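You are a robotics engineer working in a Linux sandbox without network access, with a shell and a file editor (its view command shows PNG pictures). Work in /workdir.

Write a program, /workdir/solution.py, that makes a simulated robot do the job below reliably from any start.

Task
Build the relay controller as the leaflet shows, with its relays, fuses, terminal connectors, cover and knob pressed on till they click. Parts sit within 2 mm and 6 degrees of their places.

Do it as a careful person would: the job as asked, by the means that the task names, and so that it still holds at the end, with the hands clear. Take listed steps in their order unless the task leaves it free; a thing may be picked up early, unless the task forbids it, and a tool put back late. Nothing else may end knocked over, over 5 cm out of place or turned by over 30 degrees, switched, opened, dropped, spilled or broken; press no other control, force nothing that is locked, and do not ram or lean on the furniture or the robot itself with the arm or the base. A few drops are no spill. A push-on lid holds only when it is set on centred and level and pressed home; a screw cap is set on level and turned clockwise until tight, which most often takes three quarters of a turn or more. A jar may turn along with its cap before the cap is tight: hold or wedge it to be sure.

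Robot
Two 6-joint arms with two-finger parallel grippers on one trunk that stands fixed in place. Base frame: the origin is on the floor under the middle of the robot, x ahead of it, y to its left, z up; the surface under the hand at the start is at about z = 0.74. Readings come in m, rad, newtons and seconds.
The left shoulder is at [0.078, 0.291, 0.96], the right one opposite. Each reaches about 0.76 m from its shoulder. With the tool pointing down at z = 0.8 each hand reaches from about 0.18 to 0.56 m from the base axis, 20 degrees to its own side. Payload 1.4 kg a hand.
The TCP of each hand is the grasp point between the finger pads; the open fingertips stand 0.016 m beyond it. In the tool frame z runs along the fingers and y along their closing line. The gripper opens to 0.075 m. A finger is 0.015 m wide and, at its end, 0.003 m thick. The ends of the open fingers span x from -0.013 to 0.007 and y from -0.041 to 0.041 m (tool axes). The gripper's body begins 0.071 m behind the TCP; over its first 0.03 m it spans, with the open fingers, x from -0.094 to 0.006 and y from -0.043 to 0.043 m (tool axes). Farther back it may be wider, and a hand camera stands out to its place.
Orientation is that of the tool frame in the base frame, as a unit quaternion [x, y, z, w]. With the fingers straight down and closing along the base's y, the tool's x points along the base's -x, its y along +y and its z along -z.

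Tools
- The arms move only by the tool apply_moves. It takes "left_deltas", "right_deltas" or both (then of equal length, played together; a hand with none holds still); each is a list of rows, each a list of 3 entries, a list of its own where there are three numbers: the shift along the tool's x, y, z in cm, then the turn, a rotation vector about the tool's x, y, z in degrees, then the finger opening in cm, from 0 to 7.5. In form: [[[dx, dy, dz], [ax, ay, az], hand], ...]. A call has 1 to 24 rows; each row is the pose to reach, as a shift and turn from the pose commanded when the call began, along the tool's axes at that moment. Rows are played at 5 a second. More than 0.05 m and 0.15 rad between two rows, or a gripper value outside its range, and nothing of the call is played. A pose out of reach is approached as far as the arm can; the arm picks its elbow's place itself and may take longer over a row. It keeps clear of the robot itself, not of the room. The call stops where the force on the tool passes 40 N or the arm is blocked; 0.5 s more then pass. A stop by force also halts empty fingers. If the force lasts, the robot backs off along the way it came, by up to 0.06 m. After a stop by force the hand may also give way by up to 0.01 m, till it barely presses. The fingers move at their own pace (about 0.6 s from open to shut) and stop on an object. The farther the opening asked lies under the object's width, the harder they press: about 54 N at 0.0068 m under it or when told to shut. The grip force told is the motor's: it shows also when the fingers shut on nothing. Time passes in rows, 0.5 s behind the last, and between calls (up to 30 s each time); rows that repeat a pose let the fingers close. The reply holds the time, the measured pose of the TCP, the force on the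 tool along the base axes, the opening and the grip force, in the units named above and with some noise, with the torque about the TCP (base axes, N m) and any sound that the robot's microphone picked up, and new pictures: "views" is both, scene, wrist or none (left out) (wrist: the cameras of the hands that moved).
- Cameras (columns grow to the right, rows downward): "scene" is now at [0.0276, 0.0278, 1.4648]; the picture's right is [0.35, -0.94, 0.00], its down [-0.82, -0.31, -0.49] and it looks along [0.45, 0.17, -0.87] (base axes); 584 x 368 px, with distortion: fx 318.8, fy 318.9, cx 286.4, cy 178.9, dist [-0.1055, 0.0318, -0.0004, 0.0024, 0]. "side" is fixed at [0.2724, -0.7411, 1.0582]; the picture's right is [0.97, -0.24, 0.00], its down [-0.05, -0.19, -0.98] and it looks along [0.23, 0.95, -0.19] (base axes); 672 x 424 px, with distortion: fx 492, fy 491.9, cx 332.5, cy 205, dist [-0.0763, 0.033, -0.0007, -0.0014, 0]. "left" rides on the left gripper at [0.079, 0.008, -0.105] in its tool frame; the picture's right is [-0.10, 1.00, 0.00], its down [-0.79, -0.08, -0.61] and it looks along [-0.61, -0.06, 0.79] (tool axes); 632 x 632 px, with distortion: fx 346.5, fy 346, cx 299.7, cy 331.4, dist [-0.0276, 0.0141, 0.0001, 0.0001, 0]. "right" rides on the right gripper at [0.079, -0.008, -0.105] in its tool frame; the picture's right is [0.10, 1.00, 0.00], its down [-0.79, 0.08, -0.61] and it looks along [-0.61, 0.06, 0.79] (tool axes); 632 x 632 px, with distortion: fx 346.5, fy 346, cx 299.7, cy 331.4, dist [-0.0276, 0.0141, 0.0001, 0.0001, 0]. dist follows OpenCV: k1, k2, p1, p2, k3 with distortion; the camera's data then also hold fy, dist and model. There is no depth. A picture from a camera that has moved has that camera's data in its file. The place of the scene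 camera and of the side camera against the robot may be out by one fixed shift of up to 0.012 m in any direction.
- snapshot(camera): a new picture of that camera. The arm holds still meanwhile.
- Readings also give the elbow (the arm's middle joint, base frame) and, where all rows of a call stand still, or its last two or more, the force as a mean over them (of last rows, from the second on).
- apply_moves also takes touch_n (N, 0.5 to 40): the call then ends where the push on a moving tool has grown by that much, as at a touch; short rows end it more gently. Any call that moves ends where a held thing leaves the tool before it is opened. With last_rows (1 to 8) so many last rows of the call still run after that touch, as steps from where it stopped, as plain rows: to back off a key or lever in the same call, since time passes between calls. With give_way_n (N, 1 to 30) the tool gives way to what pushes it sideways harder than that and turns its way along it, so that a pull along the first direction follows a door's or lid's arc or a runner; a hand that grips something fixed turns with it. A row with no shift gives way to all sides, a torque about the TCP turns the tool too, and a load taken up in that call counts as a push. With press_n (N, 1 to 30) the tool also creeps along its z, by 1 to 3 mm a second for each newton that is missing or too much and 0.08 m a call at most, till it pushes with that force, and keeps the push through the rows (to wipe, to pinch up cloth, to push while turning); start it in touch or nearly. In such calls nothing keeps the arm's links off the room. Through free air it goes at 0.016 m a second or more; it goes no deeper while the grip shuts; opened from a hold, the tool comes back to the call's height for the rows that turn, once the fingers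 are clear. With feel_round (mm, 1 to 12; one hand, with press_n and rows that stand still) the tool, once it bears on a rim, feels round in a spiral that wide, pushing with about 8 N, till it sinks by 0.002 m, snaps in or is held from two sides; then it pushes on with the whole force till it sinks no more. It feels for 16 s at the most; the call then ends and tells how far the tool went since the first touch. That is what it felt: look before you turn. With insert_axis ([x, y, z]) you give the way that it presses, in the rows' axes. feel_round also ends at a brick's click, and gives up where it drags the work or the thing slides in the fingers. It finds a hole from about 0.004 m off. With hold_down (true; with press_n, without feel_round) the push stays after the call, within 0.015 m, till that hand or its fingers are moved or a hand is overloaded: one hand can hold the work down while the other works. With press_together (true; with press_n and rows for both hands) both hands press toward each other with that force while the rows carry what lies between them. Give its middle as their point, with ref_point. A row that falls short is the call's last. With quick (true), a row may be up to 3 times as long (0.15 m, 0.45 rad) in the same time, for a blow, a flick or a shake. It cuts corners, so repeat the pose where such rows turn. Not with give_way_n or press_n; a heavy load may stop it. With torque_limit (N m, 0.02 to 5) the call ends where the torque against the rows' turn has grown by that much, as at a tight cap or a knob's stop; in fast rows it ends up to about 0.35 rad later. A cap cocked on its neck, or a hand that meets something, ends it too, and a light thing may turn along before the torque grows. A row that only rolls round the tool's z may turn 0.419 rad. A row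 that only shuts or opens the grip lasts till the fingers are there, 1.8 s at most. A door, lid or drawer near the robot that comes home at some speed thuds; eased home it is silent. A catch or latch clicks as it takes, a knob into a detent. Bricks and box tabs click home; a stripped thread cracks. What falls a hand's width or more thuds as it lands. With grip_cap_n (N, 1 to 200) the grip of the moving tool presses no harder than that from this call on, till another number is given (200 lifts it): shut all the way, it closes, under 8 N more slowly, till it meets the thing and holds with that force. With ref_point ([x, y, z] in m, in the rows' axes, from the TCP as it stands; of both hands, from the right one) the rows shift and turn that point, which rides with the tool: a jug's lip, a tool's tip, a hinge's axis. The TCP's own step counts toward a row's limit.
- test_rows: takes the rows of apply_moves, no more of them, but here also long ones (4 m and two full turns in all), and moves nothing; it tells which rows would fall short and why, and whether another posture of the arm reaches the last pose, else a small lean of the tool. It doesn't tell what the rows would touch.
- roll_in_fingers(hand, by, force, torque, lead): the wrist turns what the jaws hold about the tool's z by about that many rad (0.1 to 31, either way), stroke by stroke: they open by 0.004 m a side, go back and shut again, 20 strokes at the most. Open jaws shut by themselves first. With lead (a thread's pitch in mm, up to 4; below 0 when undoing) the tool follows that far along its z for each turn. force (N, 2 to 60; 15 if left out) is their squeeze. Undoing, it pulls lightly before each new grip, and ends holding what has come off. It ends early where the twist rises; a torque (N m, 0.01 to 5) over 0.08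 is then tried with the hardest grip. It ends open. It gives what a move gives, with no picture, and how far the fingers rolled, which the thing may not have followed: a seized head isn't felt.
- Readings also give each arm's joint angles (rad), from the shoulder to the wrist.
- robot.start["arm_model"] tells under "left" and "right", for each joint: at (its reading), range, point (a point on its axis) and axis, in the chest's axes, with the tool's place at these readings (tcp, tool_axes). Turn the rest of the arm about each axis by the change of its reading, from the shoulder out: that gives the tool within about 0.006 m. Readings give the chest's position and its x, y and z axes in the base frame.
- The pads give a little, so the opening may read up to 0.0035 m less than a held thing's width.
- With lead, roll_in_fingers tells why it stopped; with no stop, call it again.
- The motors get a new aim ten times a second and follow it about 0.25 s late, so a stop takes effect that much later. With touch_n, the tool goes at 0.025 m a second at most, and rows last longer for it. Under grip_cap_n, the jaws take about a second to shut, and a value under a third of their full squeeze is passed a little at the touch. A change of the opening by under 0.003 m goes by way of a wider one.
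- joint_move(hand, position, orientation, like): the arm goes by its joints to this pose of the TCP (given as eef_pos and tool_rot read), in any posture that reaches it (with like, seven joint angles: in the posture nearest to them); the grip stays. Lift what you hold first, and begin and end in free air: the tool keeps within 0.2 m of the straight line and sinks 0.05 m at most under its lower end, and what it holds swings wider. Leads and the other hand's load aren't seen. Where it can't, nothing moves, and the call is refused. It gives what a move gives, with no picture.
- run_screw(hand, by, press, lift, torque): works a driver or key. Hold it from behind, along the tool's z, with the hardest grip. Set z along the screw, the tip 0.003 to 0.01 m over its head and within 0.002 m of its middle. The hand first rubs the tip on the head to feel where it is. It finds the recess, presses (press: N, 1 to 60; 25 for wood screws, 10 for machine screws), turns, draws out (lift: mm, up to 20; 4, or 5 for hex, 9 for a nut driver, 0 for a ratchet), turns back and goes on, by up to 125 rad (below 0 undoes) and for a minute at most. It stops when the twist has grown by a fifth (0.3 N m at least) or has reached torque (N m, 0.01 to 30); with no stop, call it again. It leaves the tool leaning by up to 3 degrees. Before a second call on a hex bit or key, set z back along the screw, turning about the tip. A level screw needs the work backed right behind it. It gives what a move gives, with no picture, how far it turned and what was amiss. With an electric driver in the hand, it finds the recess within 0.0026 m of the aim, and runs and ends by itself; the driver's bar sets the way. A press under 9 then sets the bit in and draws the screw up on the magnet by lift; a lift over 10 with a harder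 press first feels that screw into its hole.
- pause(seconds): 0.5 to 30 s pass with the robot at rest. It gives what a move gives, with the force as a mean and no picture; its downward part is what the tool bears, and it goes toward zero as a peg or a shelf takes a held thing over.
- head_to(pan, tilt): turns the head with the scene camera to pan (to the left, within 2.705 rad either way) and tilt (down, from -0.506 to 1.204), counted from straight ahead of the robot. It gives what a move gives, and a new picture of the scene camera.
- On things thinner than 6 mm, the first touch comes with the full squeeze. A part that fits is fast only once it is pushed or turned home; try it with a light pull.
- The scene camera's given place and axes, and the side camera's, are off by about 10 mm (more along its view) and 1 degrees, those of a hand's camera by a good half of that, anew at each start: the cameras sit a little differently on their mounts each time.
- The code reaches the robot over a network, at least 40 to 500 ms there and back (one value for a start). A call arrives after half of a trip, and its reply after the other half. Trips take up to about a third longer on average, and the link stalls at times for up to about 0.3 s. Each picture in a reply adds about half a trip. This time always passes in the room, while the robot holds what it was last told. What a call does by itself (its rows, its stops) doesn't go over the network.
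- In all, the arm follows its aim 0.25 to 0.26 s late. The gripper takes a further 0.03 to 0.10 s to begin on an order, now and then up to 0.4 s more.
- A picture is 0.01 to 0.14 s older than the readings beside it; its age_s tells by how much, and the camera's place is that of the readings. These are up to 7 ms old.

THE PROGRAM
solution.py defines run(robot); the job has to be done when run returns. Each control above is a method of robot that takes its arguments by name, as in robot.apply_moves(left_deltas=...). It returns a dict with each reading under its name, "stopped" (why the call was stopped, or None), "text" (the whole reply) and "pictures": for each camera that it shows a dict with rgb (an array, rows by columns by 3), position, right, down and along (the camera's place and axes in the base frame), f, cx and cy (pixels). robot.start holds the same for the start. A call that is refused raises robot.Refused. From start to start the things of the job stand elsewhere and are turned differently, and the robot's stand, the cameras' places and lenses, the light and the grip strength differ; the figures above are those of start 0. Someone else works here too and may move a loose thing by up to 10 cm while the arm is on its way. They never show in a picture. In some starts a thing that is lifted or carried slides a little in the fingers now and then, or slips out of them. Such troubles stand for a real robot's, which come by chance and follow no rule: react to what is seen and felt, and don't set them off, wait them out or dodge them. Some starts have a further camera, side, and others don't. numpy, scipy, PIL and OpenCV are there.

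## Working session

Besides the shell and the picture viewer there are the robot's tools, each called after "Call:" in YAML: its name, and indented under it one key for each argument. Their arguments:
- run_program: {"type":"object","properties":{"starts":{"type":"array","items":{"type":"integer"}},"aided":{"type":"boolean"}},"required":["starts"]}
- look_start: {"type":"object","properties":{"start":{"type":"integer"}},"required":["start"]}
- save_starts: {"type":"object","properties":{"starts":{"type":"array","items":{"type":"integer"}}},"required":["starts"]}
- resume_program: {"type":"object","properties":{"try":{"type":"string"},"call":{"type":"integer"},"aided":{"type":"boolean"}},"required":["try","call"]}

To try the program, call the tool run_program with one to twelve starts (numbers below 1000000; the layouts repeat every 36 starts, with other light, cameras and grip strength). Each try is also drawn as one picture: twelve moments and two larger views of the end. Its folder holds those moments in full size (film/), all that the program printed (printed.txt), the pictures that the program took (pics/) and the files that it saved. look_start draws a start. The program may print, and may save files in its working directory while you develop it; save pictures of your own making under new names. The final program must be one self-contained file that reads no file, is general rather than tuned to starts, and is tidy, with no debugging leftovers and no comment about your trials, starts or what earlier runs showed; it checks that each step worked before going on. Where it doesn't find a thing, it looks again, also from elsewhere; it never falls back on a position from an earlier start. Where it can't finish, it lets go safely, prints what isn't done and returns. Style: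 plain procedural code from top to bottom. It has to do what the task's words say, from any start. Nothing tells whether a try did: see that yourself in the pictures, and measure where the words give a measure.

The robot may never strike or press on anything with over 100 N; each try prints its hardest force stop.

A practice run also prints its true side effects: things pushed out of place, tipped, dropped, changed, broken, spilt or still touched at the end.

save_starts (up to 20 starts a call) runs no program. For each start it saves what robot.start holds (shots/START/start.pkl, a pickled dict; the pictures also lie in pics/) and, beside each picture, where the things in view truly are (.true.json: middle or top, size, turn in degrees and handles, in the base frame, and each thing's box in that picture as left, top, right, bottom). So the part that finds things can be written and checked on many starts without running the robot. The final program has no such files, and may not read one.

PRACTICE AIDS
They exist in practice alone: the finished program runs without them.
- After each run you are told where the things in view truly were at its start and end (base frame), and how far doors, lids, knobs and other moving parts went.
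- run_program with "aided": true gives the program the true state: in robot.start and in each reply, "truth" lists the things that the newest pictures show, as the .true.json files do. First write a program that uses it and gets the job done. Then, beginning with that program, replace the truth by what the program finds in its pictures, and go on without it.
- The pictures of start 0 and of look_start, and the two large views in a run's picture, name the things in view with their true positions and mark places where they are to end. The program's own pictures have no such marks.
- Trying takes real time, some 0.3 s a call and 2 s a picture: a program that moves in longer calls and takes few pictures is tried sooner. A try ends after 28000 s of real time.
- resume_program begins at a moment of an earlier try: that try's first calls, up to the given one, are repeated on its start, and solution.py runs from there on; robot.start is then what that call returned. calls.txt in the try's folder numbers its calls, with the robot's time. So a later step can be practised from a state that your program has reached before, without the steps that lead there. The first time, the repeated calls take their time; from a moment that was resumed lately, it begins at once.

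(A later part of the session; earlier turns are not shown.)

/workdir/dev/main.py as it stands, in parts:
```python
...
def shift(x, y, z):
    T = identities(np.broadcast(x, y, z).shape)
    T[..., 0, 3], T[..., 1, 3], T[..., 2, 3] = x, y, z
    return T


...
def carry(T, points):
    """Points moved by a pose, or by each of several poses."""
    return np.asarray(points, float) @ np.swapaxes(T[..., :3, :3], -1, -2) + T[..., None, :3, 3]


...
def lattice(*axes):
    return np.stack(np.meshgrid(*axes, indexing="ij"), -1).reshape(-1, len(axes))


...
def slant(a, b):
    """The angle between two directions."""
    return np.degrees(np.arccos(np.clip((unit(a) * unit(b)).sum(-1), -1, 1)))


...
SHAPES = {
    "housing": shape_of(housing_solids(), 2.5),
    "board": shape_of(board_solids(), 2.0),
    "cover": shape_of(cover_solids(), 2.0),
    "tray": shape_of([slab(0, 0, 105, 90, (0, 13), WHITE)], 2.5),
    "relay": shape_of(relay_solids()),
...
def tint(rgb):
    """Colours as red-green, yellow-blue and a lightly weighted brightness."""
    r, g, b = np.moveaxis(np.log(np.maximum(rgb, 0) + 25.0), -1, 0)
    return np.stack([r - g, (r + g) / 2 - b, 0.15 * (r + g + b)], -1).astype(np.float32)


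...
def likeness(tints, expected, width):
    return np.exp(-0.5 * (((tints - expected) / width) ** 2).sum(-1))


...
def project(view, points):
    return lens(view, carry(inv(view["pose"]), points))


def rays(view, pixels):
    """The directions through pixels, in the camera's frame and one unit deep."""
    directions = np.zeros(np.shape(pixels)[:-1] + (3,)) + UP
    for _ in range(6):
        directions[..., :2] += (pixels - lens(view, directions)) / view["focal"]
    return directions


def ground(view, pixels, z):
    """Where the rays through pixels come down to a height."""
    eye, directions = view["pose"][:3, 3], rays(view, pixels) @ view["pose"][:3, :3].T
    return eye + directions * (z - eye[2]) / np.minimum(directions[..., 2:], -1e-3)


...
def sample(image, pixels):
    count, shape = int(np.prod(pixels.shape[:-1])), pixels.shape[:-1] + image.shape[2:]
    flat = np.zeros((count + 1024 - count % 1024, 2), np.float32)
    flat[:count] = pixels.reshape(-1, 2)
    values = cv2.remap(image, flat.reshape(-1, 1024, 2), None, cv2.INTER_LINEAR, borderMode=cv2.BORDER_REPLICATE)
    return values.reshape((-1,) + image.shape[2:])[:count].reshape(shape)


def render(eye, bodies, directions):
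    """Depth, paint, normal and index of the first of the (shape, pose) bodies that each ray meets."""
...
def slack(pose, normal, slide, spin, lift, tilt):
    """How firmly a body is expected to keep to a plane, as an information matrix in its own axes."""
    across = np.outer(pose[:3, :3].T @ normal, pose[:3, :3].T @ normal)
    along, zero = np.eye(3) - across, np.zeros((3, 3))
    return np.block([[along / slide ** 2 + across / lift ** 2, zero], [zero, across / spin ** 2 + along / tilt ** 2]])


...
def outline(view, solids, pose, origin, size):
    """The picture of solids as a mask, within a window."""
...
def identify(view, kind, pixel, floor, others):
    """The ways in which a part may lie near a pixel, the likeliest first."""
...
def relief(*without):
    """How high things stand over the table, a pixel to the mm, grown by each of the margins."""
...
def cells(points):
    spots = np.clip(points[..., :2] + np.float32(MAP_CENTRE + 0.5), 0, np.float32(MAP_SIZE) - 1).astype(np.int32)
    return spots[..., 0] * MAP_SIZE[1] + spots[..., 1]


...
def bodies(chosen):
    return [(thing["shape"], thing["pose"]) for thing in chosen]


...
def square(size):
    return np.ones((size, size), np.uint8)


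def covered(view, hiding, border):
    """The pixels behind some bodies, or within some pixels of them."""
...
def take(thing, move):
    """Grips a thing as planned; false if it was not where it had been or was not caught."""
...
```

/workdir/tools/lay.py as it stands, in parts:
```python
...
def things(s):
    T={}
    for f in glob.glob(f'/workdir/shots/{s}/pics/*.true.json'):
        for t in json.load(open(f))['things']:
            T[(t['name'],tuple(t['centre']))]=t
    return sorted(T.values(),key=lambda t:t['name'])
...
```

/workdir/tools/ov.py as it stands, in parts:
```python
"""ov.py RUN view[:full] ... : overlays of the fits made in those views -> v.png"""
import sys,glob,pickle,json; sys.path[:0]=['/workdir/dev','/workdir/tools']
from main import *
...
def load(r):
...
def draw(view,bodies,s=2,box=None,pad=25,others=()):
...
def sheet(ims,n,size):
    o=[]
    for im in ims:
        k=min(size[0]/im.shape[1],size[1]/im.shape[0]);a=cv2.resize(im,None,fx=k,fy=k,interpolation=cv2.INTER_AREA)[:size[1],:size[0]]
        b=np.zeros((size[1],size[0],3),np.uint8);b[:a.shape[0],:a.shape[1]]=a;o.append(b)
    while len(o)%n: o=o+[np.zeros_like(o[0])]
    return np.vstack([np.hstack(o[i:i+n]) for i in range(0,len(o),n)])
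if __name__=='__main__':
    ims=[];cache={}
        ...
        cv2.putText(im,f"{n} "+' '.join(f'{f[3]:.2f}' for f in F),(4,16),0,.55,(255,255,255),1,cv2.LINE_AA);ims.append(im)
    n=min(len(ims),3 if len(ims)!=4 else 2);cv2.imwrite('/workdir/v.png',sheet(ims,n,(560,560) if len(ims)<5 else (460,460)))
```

Call:
run_program:
  starts: [41,44,45,47,49,50]
  aided: true

```text
start 41: the program ran to its end; ended at 444 s after 216 calls; force stops 0; side effects: none; picture: runs/047_start41/film.png
truly, at the start (base frame, m): grey controller housing middle [0.42, 0.161, 0.751], turned 73.0 degrees; green controller board middle [0.341, 0.484, 0.768], turned 119.0 degrees; blue plug-in relay middle [0.232, -0.084, 0.756], turned 90.0 degrees; blue plug-in relay middle [0.271, 0.005, 0.756], turned -110.0 degrees; blue plug-in relay middle [0.591, 0.218, 0.756], turned 153.0 degrees; blue plug-in relay middle [0.532, -0.018, 0.756], turned 167.0 degrees; yellow blade fuse middle [0.281, 0.197, 0.744], turned -65.0 degrees; red blade fuse middle [0.268, -0.08, 0.744], turned -10.0 degrees; green terminal connector middle [0.262, 0.089, 0.752], turned 15.0 degrees; green terminal connector middle [0.251, 0.132, 0.752], turned 43.0 degrees; green terminal connector middle [0.493, -0.283, 0.752], turned -167.0 degrees; orange terminal connector middle [0.309, 0.107, 0.752], turned 126.0 degrees; grey terminal connector middle [0.245, -0.2, 0.752], turned 159.0 degrees; grey controller cover middle [0.351, 0.329, 0.758], turned -180.0 degrees; black knob middle [0.531, 0.315, 0.748], turned 158.0 degrees; white parts tray middle [0.38, -0.1, 0.746], turned -90.0 degrees
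truly, at the end (base frame, m): grey controller housing middle [0.442, 0.121, 0.751], turned 64.0 degrees; green controller board middle [0.443, 0.121, 0.777], turned 64.0 degrees; blue plug-in relay middle [0.232, -0.084, 0.756], turned 90.0 degrees; blue plug-in relay middle [0.365, -0.016, 0.769], turned 174.0 degrees; blue plug-in relay middle [0.591, 0.218, 0.756], turned 153.0 degrees; blue plug-in relay middle [0.532, -0.018, 0.756], turned 167.0 degrees; yellow blade fuse middle [0.399, 0.329, 0.781], turned 96.0 degrees; red blade fuse middle [0.473, 0.129, 0.764], turned -26.0 degrees; green terminal connector middle [0.262, 0.089, 0.752], turned 15.0 degrees; green terminal connector middle [0.251, 0.132, 0.752], turned 43.0 degrees; green terminal connector middle [0.493, -0.283, 0.752], turned -167.0 degrees; orange terminal connector middle [0.479, 0.094, 0.765], turned 30.0 degrees; grey terminal connector middle [0.389, -0.18, 0.76], turned 147.0 degrees; grey controller cover middle [0.351, 0.329, 0.758], turned -180.0 degrees; black knob middle [0.424, 0.143, 0.765], turned -65.0 degrees
calls 216 clock 443.5 cpu 33

start 44: the program ran to its end; ended at 387 s after 151 calls; force stops 0; side effects: none; picture: runs/047_start44/film.png
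truly, at the start (base frame, m): grey controller housing middle [0.503, 0.178, 0.751], turned 159.0 degrees; green controller board middle [0.368, 0.445, 0.768], turned -30.0 degrees; blue plug-in relay middle [0.623, -0.003, 0.756], turned 1.0 degrees; blue plug-in relay middle [0.587, -0.241, 0.756], turned -23.0 degrees; blue plug-in relay middle [0.286, -0.114, 0.756], turned -19.0 degrees; blue plug-in relay middle [0.357, 0.108, 0.756], turned 154.0 degrees; yellow blade fuse middle [0.279, 0.06, 0.744], turned 69.0 degrees; red blade fuse middle [0.448, 0.036, 0.744], turned 51.0 degrees; green terminal connector middle [0.585, -0.014, 0.752], turned 33.0 degrees; green terminal connector middle [0.247, 0.127, 0.752], turned 67.0 degrees; green terminal connector middle [0.407, -0.239, 0.752], turned 132.0 degrees; orange terminal connector middle [0.301, -0.021, 0.752], turned -135.0 degrees; grey terminal connector middle [0.353, 0.166, 0.752], turned -30.0 degrees; grey controller cover middle [0.595, 0.504, 0.758], turned 59.0 degrees; black knob middle [0.281, 0.246, 0.748], turned 31.0 degrees; white parts tray middle [0.43, -0.1, 0.746], turned -90.0 degrees
truly, at the end (base frame, m): grey controller housing middle [0.503, 0.178, 0.751], turned 159.0 degrees; green controller board middle [0.368, 0.445, 0.768], turned -30.0 degrees; blue plug-in relay middle [0.623, -0.003, 0.756], turned 1.0 degrees; blue plug-in relay middle [0.587, -0.241, 0.756], turned -23.0 degrees; blue plug-in relay middle [0.286, -0.114, 0.756], turned -19.0 degrees; blue plug-in relay middle [0.481, 0.295, 0.754], turned -150.0 degrees; yellow blade fuse middle [0.379, 0.503, 0.746], turned -120.0 degrees; red blade fuse middle [0.503, 0.2, 0.753], turned -111.0 degrees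; green terminal connector middle [0.585, -0.014, 0.752], turned 33.0 degrees; green terminal connector middle [0.493, 0.488, 0.752], turned 118.0 degrees; green terminal connector middle [0.407, -0.239, 0.752], turned 132.0 degrees; orange terminal connector middle [0.463, 0.197, 0.753], turned 177.0 degrees; grey terminal connector middle [0.337, 0.058, 0.752], turned -91.0 degrees; grey controller cover middle [0.595, 0.504, 0.758], turned 59.0 degrees; black knob middle [0.281, 0.246, 0.748], turned 31.0 degrees
calls 151 clock 386.9 cpu 24

start 45: the program ran to its end; ended at 819 s after 376 calls; force stops 0; side effects: none; picture: runs/047_start45/film.png
truly, at the start (base frame, m): grey controller housing middle [0.397, 0.261, 0.751], turned 177.0 degrees; green controller board middle [0.38, 0.526, 0.768], turned 130.0 degrees; blue plug-in relay middle [0.564, -0.027, 0.756], turned 42.0 degrees; blue plug-in relay middle [0.484, 0.11, 0.756], turned -31.0 degrees; blue plug-in relay middle [0.275, -0.129, 0.756], turned 125.0 degrees; blue plug-in relay middle [0.405, 0.079, 0.756], turned 173.0 degrees; yellow blade fuse middle [0.292, 0.063, 0.744], turned -133.0 degrees; red blade fuse middle [0.308, -0.25, 0.744], turned 97.0 degrees; green terminal connector middle [0.35, 0.095, 0.752], turned 2.0 degrees; green terminal connector middle [0.418, 0.126, 0.752], turned 73.0 degrees; green terminal connector middle [0.489, -0.237, 0.752], turned 19.0 degrees; orange terminal connector middle [0.56, -0.112, 0.752], turned 127.0 degrees; grey terminal connector middle [0.524, 0.218, 0.752], turned -130.0 degrees; grey controller cover middle [0.579, 0.409, 0.758], turned -61.0 degrees; black knob middle [0.256, 0.419, 0.748], turned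 -68.0 degrees; white parts tray middle [0.43, -0.1, 0.746], turned -90.0 degrees
truly, at the end (base frame, m): grey controller housing middle [0.406, 0.334, 0.751], turned -85.0 degrees; green controller board middle [0.406, 0.334, 0.777], turned -85.0 degrees; blue plug-in relay middle [0.582, 0.429, 0.784], turned -46.0 degrees; blue plug-in relay middle [0.402, 0.379, 0.768], turned -85.0 degrees; blue plug-in relay middle [0.404, 0.358, 0.768], turned -85.0 degrees; blue plug-in relay middle [0.4, 0.4, 0.768], turned -85.0 degrees; yellow blade fuse middle [0.401, 0.295, 0.768], turned 141.0 degrees; red blade fuse middle [0.356, 0.174, 0.744], turned -60.0 degrees; green terminal connector middle [0.453, 0.332, 0.765], turned -91.0 degrees; green terminal connector middle [0.418, 0.126, 0.752], turned 73.0 degrees; green terminal connector middle [0.489, -0.237, 0.752], turned 19.0 degrees; orange terminal connector middle [0.56, -0.112, 0.752], turned 127.0 degrees; grey terminal connector middle [0.406, 0.062, 0.752], turned 61.0 degrees; grey controller cover middle [0.579, 0.409, 0.758], turned -61.0 degrees; black knob middle [0.409, 0.298, 0.781], turned -52.0 degrees
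calls 376 clock 819.0 cpu 40

start 47: the program ran to its end; ended at 834 s after 402 calls; force stops 0; side effects: none; picture: runs/047_start47/film.png
truly, at the start (base frame, m): grey controller housing middle [0.435, 0.175, 0.751], turned 149.0 degrees; green controller board middle [0.284, 0.483, 0.768], turned 93.0 degrees; blue plug-in relay middle [0.305, 0.086, 0.747], turned -106.0 degrees; blue plug-in relay middle [0.343, -0.22, 0.756], turned 86.0 degrees; blue plug-in relay middle [0.28, 0.147, 0.756], turned -16.0 degrees; blue plug-in relay middle [0.599, 0.184, 0.756], turned 88.0 degrees; yellow blade fuse middle [0.232, 0.042, 0.744], turned -120.0 degrees; red blade fuse middle [0.401, -0.221, 0.744], turned 109.0 degrees; green terminal connector middle [0.271, 0.287, 0.752], turned 176.0 degrees; green terminal connector middle [0.213, -0.077, 0.752], turned 104.0 degrees; green terminal connector middle [0.256, -0.089, 0.752], turned -78.0 degrees; orange terminal connector middle [0.252, -0.028, 0.752], turned -174.0 degrees; grey terminal connector middle [0.612, -0.089, 0.752], turned 91.0 degrees; grey controller cover middle [0.454, 0.357, 0.758], turned -173.0 degrees; black knob middle [0.224, 0.343, 0.748], turned 89.0 degrees; white parts tray middle [0.38, -0.05, 0.746], turned -90.0 degrees
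truly, at the end (base frame, m): grey controller housing middle [0.434, 0.524, 0.751], turned 122.0 degrees; green controller board middle [0.434, 0.524, 0.777], turned 122.0 degrees; blue plug-in relay middle [0.458, 0.486, 0.768], turned 122.0 degrees; blue plug-in relay middle [0.488, 0.397, 0.756], turned -77.0 degrees; blue plug-in relay middle [0.469, 0.468, 0.768], turned 122.0 degrees; blue plug-in relay middle [0.447, 0.504, 0.768], turned 122.0 degrees; yellow blade fuse middle [0.232, 0.042, 0.744], turned -120.0 degrees; red blade fuse middle [0.227, 0.413, 0.744], turned 4.0 degrees; green terminal connector middle [0.563, 0.611, 0.747], turned 63.0 degrees; green terminal connector middle [0.213, -0.077, 0.752], turned 104.0 degrees; green terminal connector middle [0.256, -0.089, 0.752], turned -78.0 degrees; orange terminal connector middle [0.388, 0.564, 0.757], turned -73.0 degrees; grey terminal connector middle [0.4, 0.219, 0.752], turned 150.0 degrees; grey controller cover middle [0.454, 0.356, 0.758], turned -173.0 degrees; black knob middle [0.358, -0.094, 0.761], turned -14.0 degrees
calls 402 clock 833.7 cpu 43

start 49: the program ran to its end; ended at 777 s after 383 calls; force stops 0; side effects: none; picture: runs/047_start49/film.png
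truly, at the start (base frame, m): grey controller housing middle [0.525, 0.1, 0.751], turned -156.0 degrees; green controller board middle [0.313, 0.2, 0.768], turned -119.0 degrees; blue plug-in relay middle [0.375, 0.049, 0.756], turned -163.0 degrees; blue plug-in relay middle [0.321, -0.333, 0.756], turned 170.0 degrees; blue plug-in relay middle [0.526, -0.349, 0.756], turned -36.0 degrees; blue plug-in relay middle [0.331, 0.003, 0.756], turned 75.0 degrees; yellow blade fuse middle [0.55, -0.098, 0.744], turned -94.0 degrees; red blade fuse middle [0.564, -0.237, 0.744], turned -34.0 degrees; green terminal connector middle [0.336, 0.078, 0.752], turned 94.0 degrees; green terminal connector middle [0.587, -0.05, 0.752], turned 8.0 degrees; green terminal connector middle [0.299, -0.09, 0.752], turned -168.0 degrees; orange terminal connector middle [0.282, -0.171, 0.752], turned -107.0 degrees; grey terminal connector middle [0.655, -0.135, 0.752], turned 12.0 degrees; grey controller cover middle [0.5, 0.271, 0.758], turned -16.0 degrees; black knob middle [0.346, 0.409, 0.748], turned 122.0 degrees; white parts tray middle [0.43, -0.15, 0.746], turned -90.0 degrees
truly, at the end (base frame, m): grey controller housing middle [0.355, 0.554, 0.751], turned 131.0 degrees; green controller board middle [0.355, 0.554, 0.777], turned 131.0 degrees; blue plug-in relay middle [0.384, 0.52, 0.768], turned 131.0 degrees; blue plug-in relay middle [0.37, 0.536, 0.768], turned 130.0 degrees; blue plug-in relay middle [0.451, 0.185, 0.756], turned -31.0 degrees; blue plug-in relay middle [0.398, 0.504, 0.768], turned 131.0 degrees; yellow blade fuse middle [0.319, 0.247, 0.744], turned -120.0 degrees; red blade fuse middle [0.564, -0.237, 0.744], turned -34.0 degrees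; green terminal connector middle [0.332, 0.589, 0.776], turned 150.0 degrees; green terminal connector middle [0.587, -0.05, 0.752], turned 8.0 degrees; green terminal connector middle [0.299, -0.09, 0.752], turned -168.0 degrees; orange terminal connector middle [0.359, 0.553, 0.767], turned 39.0 degrees; grey terminal connector middle [0.481, -0.18, 0.76], turned 92.0 degrees; grey controller cover middle [0.5, 0.271, 0.758], turned -16.0 degrees; black knob middle [0.339, 0.526, 0.761], turned -124.0 degrees
calls 383 clock 777.2 cpu 41

start 50: the program ran to its end; ended at 418 s after 160 calls; force stops 0; side effects: none; picture: runs/047_start50/film.png
truly, at the start (base frame, m): grey controller housing middle [0.496, 0.161, 0.751], turned 172.0 degrees; green controller board middle [0.297, 0.361, 0.768], turned -83.0 degrees; blue plug-in relay middle [0.248, -0.202, 0.756], turned 139.0 degrees; blue plug-in relay middle [0.538, -0.091, 0.756], turned -178.0 degrees; blue plug-in relay middle [0.438, 0.037, 0.756], turned 175.0 degrees; blue plug-in relay middle [0.231, 0.188, 0.756], turned -165.0 degrees; yellow blade fuse middle [0.511, 0.028, 0.744], turned -69.0 degrees; red blade fuse middle [0.406, -0.313, 0.744], turned -65.0 degrees; green terminal connector middle [0.232, 0.13, 0.752], turned 108.0 degrees; green terminal connector middle [0.364, 0.167, 0.752], turned -166.0 degrees; green terminal connector middle [0.326, -0.223, 0.752], turned 13.0 degrees; orange terminal connector middle [0.511, -0.17, 0.752], turned 147.0 degrees; grey terminal connector middle [0.586, -0.17, 0.752], turned -24.0 degrees; grey controller cover middle [0.511, 0.363, 0.758], turned 29.0 degrees; black knob middle [0.329, 0.124, 0.748],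 turned -10.0 degrees; white parts tray middle [0.38, -0.1, 0.746], turned -90.0 degrees
truly, at the end (base frame, m): grey controller housing middle [0.496, 0.161, 0.751], turned 172.0 degrees; green controller board middle [0.297, 0.361, 0.768], turned -83.0 degrees; blue plug-in relay middle [0.248, -0.202, 0.756], turned 139.0 degrees; blue plug-in relay middle [0.538, -0.091, 0.756], turned -178.0 degrees; blue plug-in relay middle [0.438, 0.037, 0.756], turned 175.0 degrees; blue plug-in relay middle [0.231, 0.188, 0.756], turned -165.0 degrees; yellow blade fuse middle [0.257, 0.384, 0.752], turned 97.0 degrees; red blade fuse middle [0.374, 0.058, 0.744], turned 150.0 degrees; green terminal connector middle [0.234, 0.361, 0.747], turned -84.0 degrees; green terminal connector middle [0.364, 0.167, 0.752], turned -166.0 degrees; green terminal connector middle [0.326, -0.223, 0.752], turned 13.0 degrees; orange terminal connector middle [0.295, 0.13, 0.752], turned 150.0 degrees; grey terminal connector middle [0.414, -0.037, 0.765], turned 32.0 degrees; grey controller cover middle [0.511, 0.363, 0.758], turned 29.0 degrees; black knob middle [0.547, 0.385, 0.785], turned -44.0 degrees
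calls 160 clock 417.6 cpu 25
```

```bash
cd /workdir; export OMP_NUM_THREADS=1; cat > tools/perch.py <<'E'
import sys; sys.path[:0]=['/workdir/dev','/workdir/tools']
from ov import *
np.set_printoptions(precision=1,suppress=True,linewidth=200)
NAMES=dict(housing='housing',board='board',cover='cover',tray='tray')
def cases():
    """view, things, kind, true part (centre in my frame), whether it lies on a large thing"""
    for d in sorted(glob.glob('/workdir/runs/047_*')):
        views,_=load(d.split('/')[-1])
        for f in sorted(glob.glob(d+'/case*.pkl'),key=lambda f:int(f.split('case')[1][:-4])):
            v,th,kind,large=pickle.load(open(f,'rb'));T=views[v['n']][2] or []
            L=[t for t in th if t['kind']==large][0];tl=[x for x in T if x['name'].endswith(large)]
            off=np.r_[L['pose'][:2,3]-np.array(tl[0]['centre'][:2])*1000,0] if tl else np.zeros(3)
            P=[dict(x,c=np.array(x['centre'])*1000+off) for x in T if all(w in x['name'] for w in kind.split()) and not(x['tilt']<3 and abs(x['centre'][2]-.768)<.0015 and kind=='relay' and large=='housing')]
            P=[x for x in P if (np.abs(carry(inv(L['pose']),[x['c']])[0,:2])<SHAPES[large]['high'][:2]+8).all()]
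            yield d[-2:]+'/'+str(v['n']),v,th,kind,L,P[0] if P else None
if __name__=='__main__':
    ims=[]
    for k,(name,v,th,kind,L,p) in enumerate(cases()):
        if p is None or k%2: continue
        c=project(v,[p['c']])[0];im=cv2.getRectSubPix(np.clip(v['image'],0,255).astype(np.uint8)[:,:,::-1].copy(),(110,110),tuple(map(float,c)))
        im=cv2.resize(im,None,fx=2,fy=2,interpolation=cv2.INTER_CUBIC);cv2.putText(im,f"{name} {kind[:8]} t{p['tilt']}",(2,14),0,.45,(0,0,255),1);ims.append(im)
    cv2.imwrite('/workdir/v.png',sheet(ims,6,(220,220)))
E
python tools/perch.py
```

```text
(no output)
```

View /workdir/v.png

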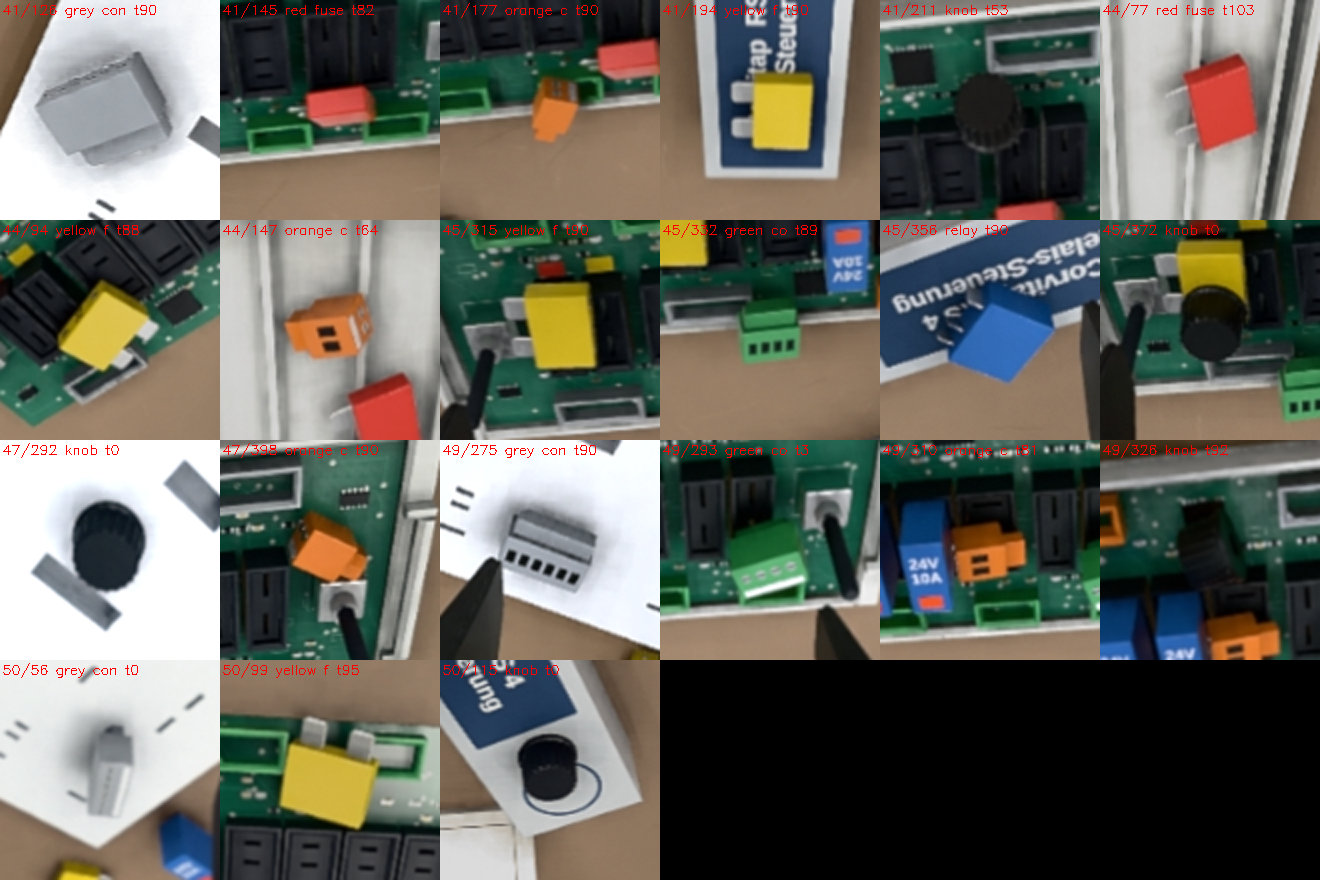

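```bash
cd /workdir; export OMP_NUM_THREADS=1; cat > /tmp/fo.py <<'E'
import sys; sys.path[:0]=['/workdir/dev','/workdir/tools']
from perch import *
import time
def standing_out(view, kind):
    grid = np.stack(np.meshgrid(*(np.arange(0.5, size, 2) for size in view["size"])), -1)
    others = view["screens"] + bodies(thing for thing in things if thing["kind"] in LARGE)
    depth, paint, normal, owner = render(view["pose"], others, rays(view, grid.reshape(-1, 2)))
    seen = sample(view["tint"], grid)
    expected = tint(lit(paint, normal)).reshape(seen.shape)
    width = np.float32([0.15, 0.15, 0.15])
    usual = np.max([likeness(seen, np.roll(expected, (a, b), (0, 1)), width) for a in (-2,0,2) for b in (-2,0,2)], 0)
    own = np.max([likeness(seen, tint(lit(PAINTS[kind], facing * UP)), width) for facing in (0, 0.5, 1)], 0)
    owner=owner.reshape(own.shape)
    return (own - usual) * ((owner<0)|(owner >= len(view["screens"]))), owner
if __name__=='__main__':
  ims=[]
  for k,(name,v,th,kind,L,p) in enumerate(cases()):
    things[:]=th;t=time.time()
    ev,owner=standing_out(v,kind);b=cv2.GaussianBlur(np.clip(ev,0,1),(0,0),3)*(covered(v,bodies([L]),10)[::2,::2])
    peak=np.array(cv2.minMaxLoc(b)[3])*2
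    print(name,kind[:6],L['kind'][:4],f'{b.max():.2f}',f"d{norm(peak-project(v,[p['c']])[0]):.0f}" if p else 'none',end=' | ' if k%2==0 else '\n')
    if p and k%2==0:
        c=project(v,[p['c']])[0];im=cv2.getRectSubPix(np.clip(128+127*ev,0,255).astype(np.uint8),(110,110),tuple(map(float,c/2)))
        im=cv2.cvtColor(cv2.resize(im,None,fx=2,fy=2),8);cv2.putText(im,f"{name} {kind[:8]}",(2,14),0,.45,(0,0,255),1);ims.append(im)
  print(time.time()-t)
  cv2.imwrite('/workdir/v.png',sheet(ims,6,(220,220)))
E
python /tmp/fo.py
```

```text
41/126 grey c tray 0.64 d102 | 41/128 grey c tray 0.53 d105
41/145 red fu hous 0.03 d12 | 41/147 red fu hous 0.59 d11
41/161 relay hous 0.00 none | 41/163 relay hous 0.00 none
41/177 orange hous 0.69 d2 | 41/179 orange hous 0.54 d5
41/194 yellow cove 0.28 d13 | 41/196 yellow cove 0.17 d16
41/211 knob hous 0.59 d11 | 41/213 knob hous 0.57 d8
44/77 red fu hous 0.39 d9 | 44/79 red fu hous 0.32 d5
44/94 yellow boar 0.17 d17 | 44/96 yellow boar 0.20 d15
44/131 relay boar 0.00 none | 44/133 relay boar 0.00 none
44/147 orange hous 0.49 d12 | 44/149 orange hous 0.50 d10
45/315 yellow hous 0.90 d6 | 45/317 yellow hous 0.37 d3
45/332 green  hous 0.71 d5 | 45/334 green  hous 0.74 d6
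45/356 relay cove 0.88 d7 | 45/358 relay cove 0.84 d8
45/372 knob hous 0.50 d9 | 45/374 knob hous 0.21 d14
47/292 knob tray 0.39 d3 | 47/294 knob tray 0.11 d14
47/312 red fu hous 0.00 none | 47/314 red fu hous 0.00 none
47/328 green  hous 0.03 none | 47/330 green  hous 0.05 none
47/349 relay hous 0.02 none | 47/351 relay hous 0.05 none
47/398 orange hous 0.76 d4 | 47/400 orange hous 0.51 d4
49/275 grey c tray 0.66 d163 | 49/277 grey c tray 0.59 d27
49/293 green  hous 0.26 d9 | 49/295 green  hous 0.24 d6
49/310 orange hous 0.59 d5 | 49/312 orange hous 0.50 d9
49/326 knob hous 0.54 d3 | 49/328 knob hous 0.58 d4
50/56 grey c tray 0.68 d233 | 50/58 grey c tray 0.64 d10
50/99 yellow boar 0.10 d8 | 50/101 yellow boar 0.04 d7
50/115 knob cove 0.50 d6 | 50/117 knob cove 0.62 d4
50/132 green  boar 0.53 none | 50/134 green  boar 0.39 none
0.11256241798400879
```

View /workdir/v.png

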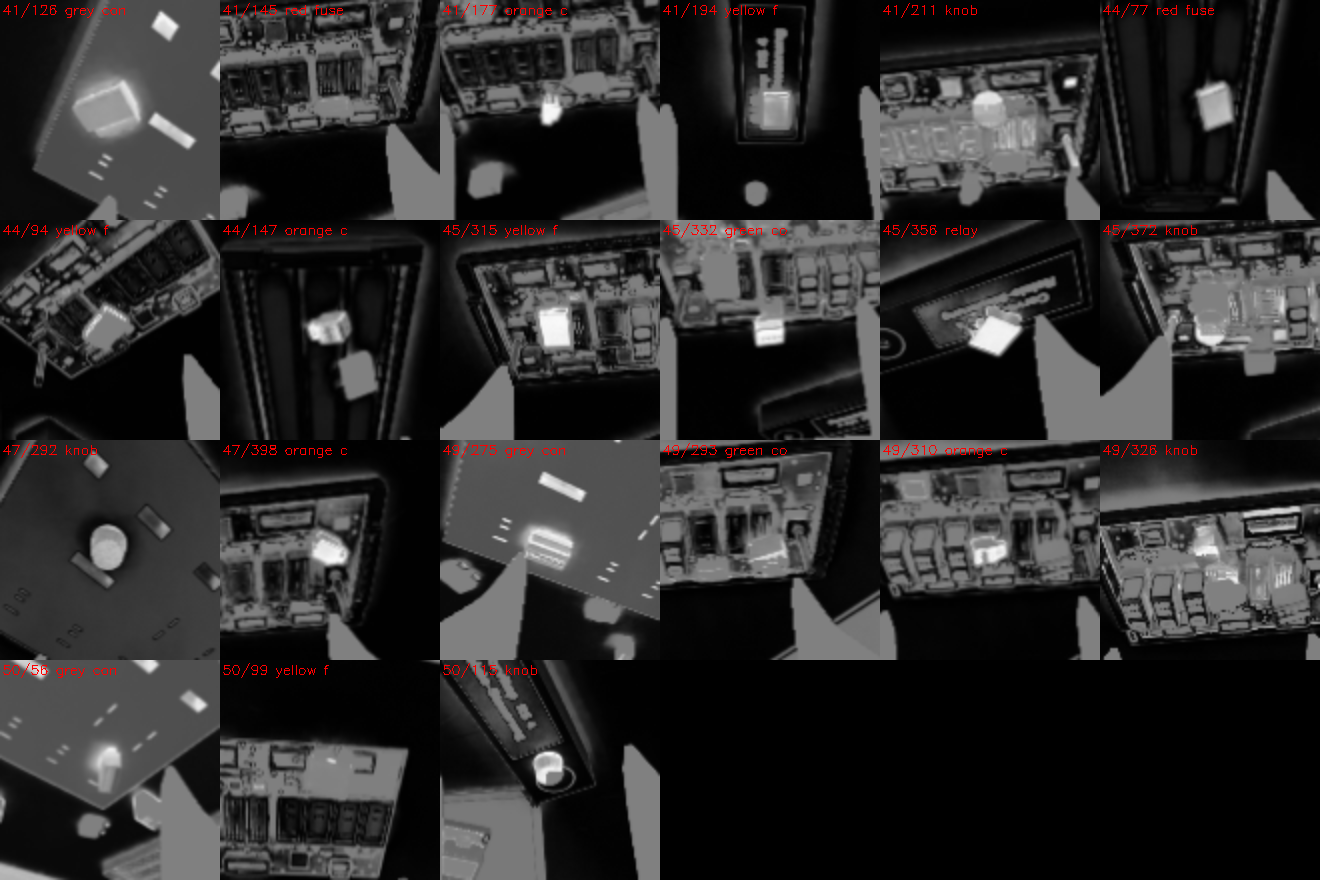

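```bash
cd /workdir; export OMP_NUM_THREADS=1; cat > /tmp/fo.py <<'E'
import sys; sys.path[:0]=['/workdir/dev','/workdir/tools']
from perch import *
import time
def shades(paint):
    paint=np.array(paint)
    return tint(np.array([0.6 * lit(paint, 0 * UP), 1.1 * lit(paint, 0 * UP), 0.8 * paint, 1.25 * paint - 20, paint + 45]))
def standing_out(view, kind):
    grid = np.stack(np.meshgrid(*map(np.arange, view["size"])), -1)
    others = view["screens"] + bodies(thing for thing in things if thing["kind"] in LARGE)
    _, paint, normal, _ = render(view["pose"], others, rays(view, grid.reshape(-1, 2)))
    seen = view["tint"]
    expected = tint(lit(paint, normal)).reshape(seen.shape)
    usual = np.min([norm(seen - np.roll(expected, shift, (0, 1)), axis=-1) for shift in lattice([-3,0,3],[-3,0,3])], 0)
    own = np.min([norm(seen - shade, axis=-1) for shade in shades(PAINTS[kind])], 0)
    index=list(PAINTS).index(kind)
    return (np.minimum(view["labels"],NEUTRAL)==min(index,NEUTRAL)) & (own + 0.05 < usual) & ~covered(view, view["screens"], 5)
def sunk(view, shape, pose, heights):
    ray = pose[:3, 3] - view["pose"][:3, 3]
    poses = shift(*(np.arange(25, -25, -0.5)[:, None] * ray / ray[2]).T) @ pose
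    points = carry(poses, shape["points"])
    return poses[((points[..., 2] < TABLE_Z + heights.take(cells(points))).mean(1) > 0.015).argmax()]
def find_on(view, carrier, kind):
    odd = standing_out(view, kind)
    marked = dict(view, labels=np.where(odd, list(PAINTS).index(kind), -1))
    mass = cv2.GaussianBlur(odd.astype(np.float32), (0, 0), 8) * covered(view, bodies([carrier]), 10)
    heights, results = cv2.erode(relief(*(other for other in things if other["kind"] in PAINTS))[0], square(5)), []
    others = view["screens"] + bodies(thing for thing in things if thing["kind"] in LARGE)
    for _ in range(4):
        _, peak, _, pixel = cv2.minMaxLoc(mass)
        if peak < 0.3: break
        cv2.circle(mass, pixel, 30, 0, -1)
        pixel = np.array(pixel, float)
        line = np.array([ground(view, pixel, TABLE_Z + h + 9) for h in range(60)])
        floor = TABLE_Z + np.nonzero(heights.take(cells(line)) >= np.arange(60))[0].max()
        best = identify(marked, kind, pixel, floor, others)[0]
        pose = sunk(view, SHAPES[kind], best["pose"], heights)
        best = fit(view, SHAPES[kind], pose, slack(pose, UP, 3, 6, 1, 6), others)
        inside = outline(view, SHAPES[kind]["solids"][:1], best["pose"], np.zeros(2), view["size"]) > 0
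        results.append(dict(best, peak=peak, fill=odd[inside].mean()))
    return sorted(results, key=lambda r: -r["share"]-r["fill"])
if __name__=='__main__':
  ims=[]
  for k,(name,v,th,kind,L,p) in enumerate(cases()):
    things[:]=th;t=time.time()
    R=find_on(v,L,kind);sh=SHAPES[kind];s=''
    for r in R[:2]:
        c=carry(r['pose'],[(sh['low']+sh['high'])/2])[0]
        s+=f" [s{r['share']:.2f} f{r['fill']:.2f} "+(f"{(c-p['c']).round().astype(int)} t{slant(r['pose'][:3,2],UP):.0f}/{p['tilt']}]" if p else 'none]')
    print(name,kind[:6],L['kind'][:4],s)
    if p and R: im=draw(v,[(sh,R[0]['pose'])],0,None,20);cv2.putText(im,name,(2,34),0,1.3,(0,0,255),2);ims.append(im)
  print(time.time()-t)
  cv2.imwrite('/workdir/v.png',sheet(ims,8,(170,170)))
E
python /tmp/fo.py
```

```text
41/126 grey c tray  [s0.77 f0.98 [ 2  0 -1] t91/90] [s0.40 f0.95 [ 0 -1  0] t91/90]
41/128 grey c tray  [s0.49 f0.83 [2 0 0] t91/90] [s0.42 f0.84 [ 1 -3  2] t79/90]
41/145 red fu hous  [s0.18 f0.40 [-13  10  13] t9/82]
41/147 red fu hous  [s0.13 f0.51 [-14   1  12] t5/82]
41/161 relay hous 
41/163 relay hous 
41/177 orange hous  [s0.74 f0.80 [ 3 -1 -3] t91/90]
41/179 orange hous  [s0.80 f0.85 [ 4  2 -3] t91/90]
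41/194 yellow cove  [s0.85 f0.85 [0 0 0] t90/90]
41/196 yellow cove  [s0.81 f0.77 [1 0 0] t89/90]
41/211 knob hous  [s0.28 f0.80 [ 2 -2  1] t6/53] [s0.19 f0.65 [6 4 4] t91/53]
41/213 knob hous  [s0.25 f0.67 [1 1 2] t4/53] [s0.22 f0.36 [-20 -89   5] t6/53]
44/77 red fu hous  [s0.49 f0.91 [ 2  0 -6] t100/103]
44/79 red fu hous  [s0.51 f0.82 [ 2  2 -6] t102/103]
44/94 yellow boar  [s0.77 f0.90 [ 2  1 -2] t89/88]
44/96 yellow boar  [s0.85 f0.90 [ 2  3 -4] t89/88]
44/131 relay boar 
44/133 relay boar 
44/147 orange hous  [s0.59 f0.70 [0 0 0] t81/64]
44/149 orange hous  [s0.84 f0.83 [-1 -1 -1] t66/64]
45/315 yellow hous  [s0.85 f0.94 [ 1  0 -3] t92/90] [s0.30 f0.91 [-10   1   8] t96/90]
45/317 yellow hous  [s0.88 f0.89 [ 1  1 -3] t89/90] [s0.88 f0.89 [ 0  1 -3] t89/90]
45/332 green  hous  [s0.73 f0.93 [ 2  0 -3] t87/89]
45/334 green  hous  [s0.76 f0.94 [ 2  1 -4] t89/89]
45/356 relay cove  [s0.78 f0.88 [ 1  1 -1] t90/90] [s0.34 f0.83 [1 1 1] t91/90]
45/358 relay cove  [s0.75 f0.86 [ 0  1 -1] t90/90]
45/372 knob hous  [s0.60 f0.52 [ 6 -1 -9] t3/0] [s0.40 f0.41 [-10  42 -11] t5/0]
45/374 knob hous  [s0.40 f0.65 [-42   5 -17] t95/0] [s0.31 f0.68 [-42   4 -17] t90/0]
47/292 knob tray  [s0.69 f0.90 [ 0 -1  0] t1/0] [s0.45 f0.92 [ 0 -1  0] t4/0]
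47/294 knob tray  [s0.43 f0.76 [ 1 -1  0] t3/0] [s0.30 f0.70 [ 3 -2  3] t87/0]
47/312 red fu hous 
47/314 red fu hous 
47/328 green  hous 
47/330 green  hous  [s0.14 f0.07 none]
47/349 relay hous  [s0.37 f0.45 none] [s0.30 f0.45 none]
47/351 relay hous  [s0.24 f0.44 none] [s0.25 f0.38 none]
47/398 orange hous  [s0.78 f0.87 [0 0 0] t90/90]
47/400 orange hous  [s0.78 f0.77 [0 0 0] t90/90]
49/275 grey c tray  [s0.85 f0.88 [ 0 -1  0] t87/90] [s0.05 f0.26 [-100    1    5] t7/90]
49/277 grey c tray  [s0.86 f0.92 [-1 -1 -1] t89/90] [s0.86 f0.92 [-1 -1 -1] t89/90]
49/293 green  hous  [s0.81 f0.74 [ 3  3 -3] t4/3]
49/295 green  hous  [s0.65 f0.79 [ 2  5 -4] t6/3]
49/310 orange hous  [s0.79 f0.90 [0 0 1] t82/81]
49/312 orange hous  [s0.28 f0.42 [ -2 -18  24] t77/81]
49/326 knob hous  [s0.55 f0.50 [1 1 0] t94/92] [s0.50 f0.52 [ 2  2 -2] t7/92]
49/328 knob hous  [s0.35 f0.69 [-1 -2  0] t92/92] [s0.22 f0.69 [  0 -21   5] t91/92]
50/56 grey c tray  [s0.64 f0.48 [0 0 0] t1/0] [s0.06 f0.24 [-80 -92   0] t10/0]
50/58 grey c tray  [s0.26 f0.71 [  3 -11   0] t4/0] [s0.10 f0.28 [ -36 -118    0] t0/0]
50/99 yellow boar  [s0.68 f0.92 [ 2  1 -5] t94/95]
50/101 yellow boar  [s0.85 f0.91 [ 0  1 -1] t90/95]
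50/115 knob cove  [s0.79 f0.80 [-1 -1  0] t1/0] [s0.21 f0.45 [-75 -41   0] t2/0]
50/117 knob cove  [s0.75 f0.85 [-1 -1  0] t1/0] [s0.31 f0.57 [-59 -38   3] t84/0]
50/132 green  boar  [s0.84 f0.97 none] [s0.19 f0.33 none]
50/134 green  boar  [s0.80 f0.93 none] [s0.28 f0.33 none]
3.184943914413452
```

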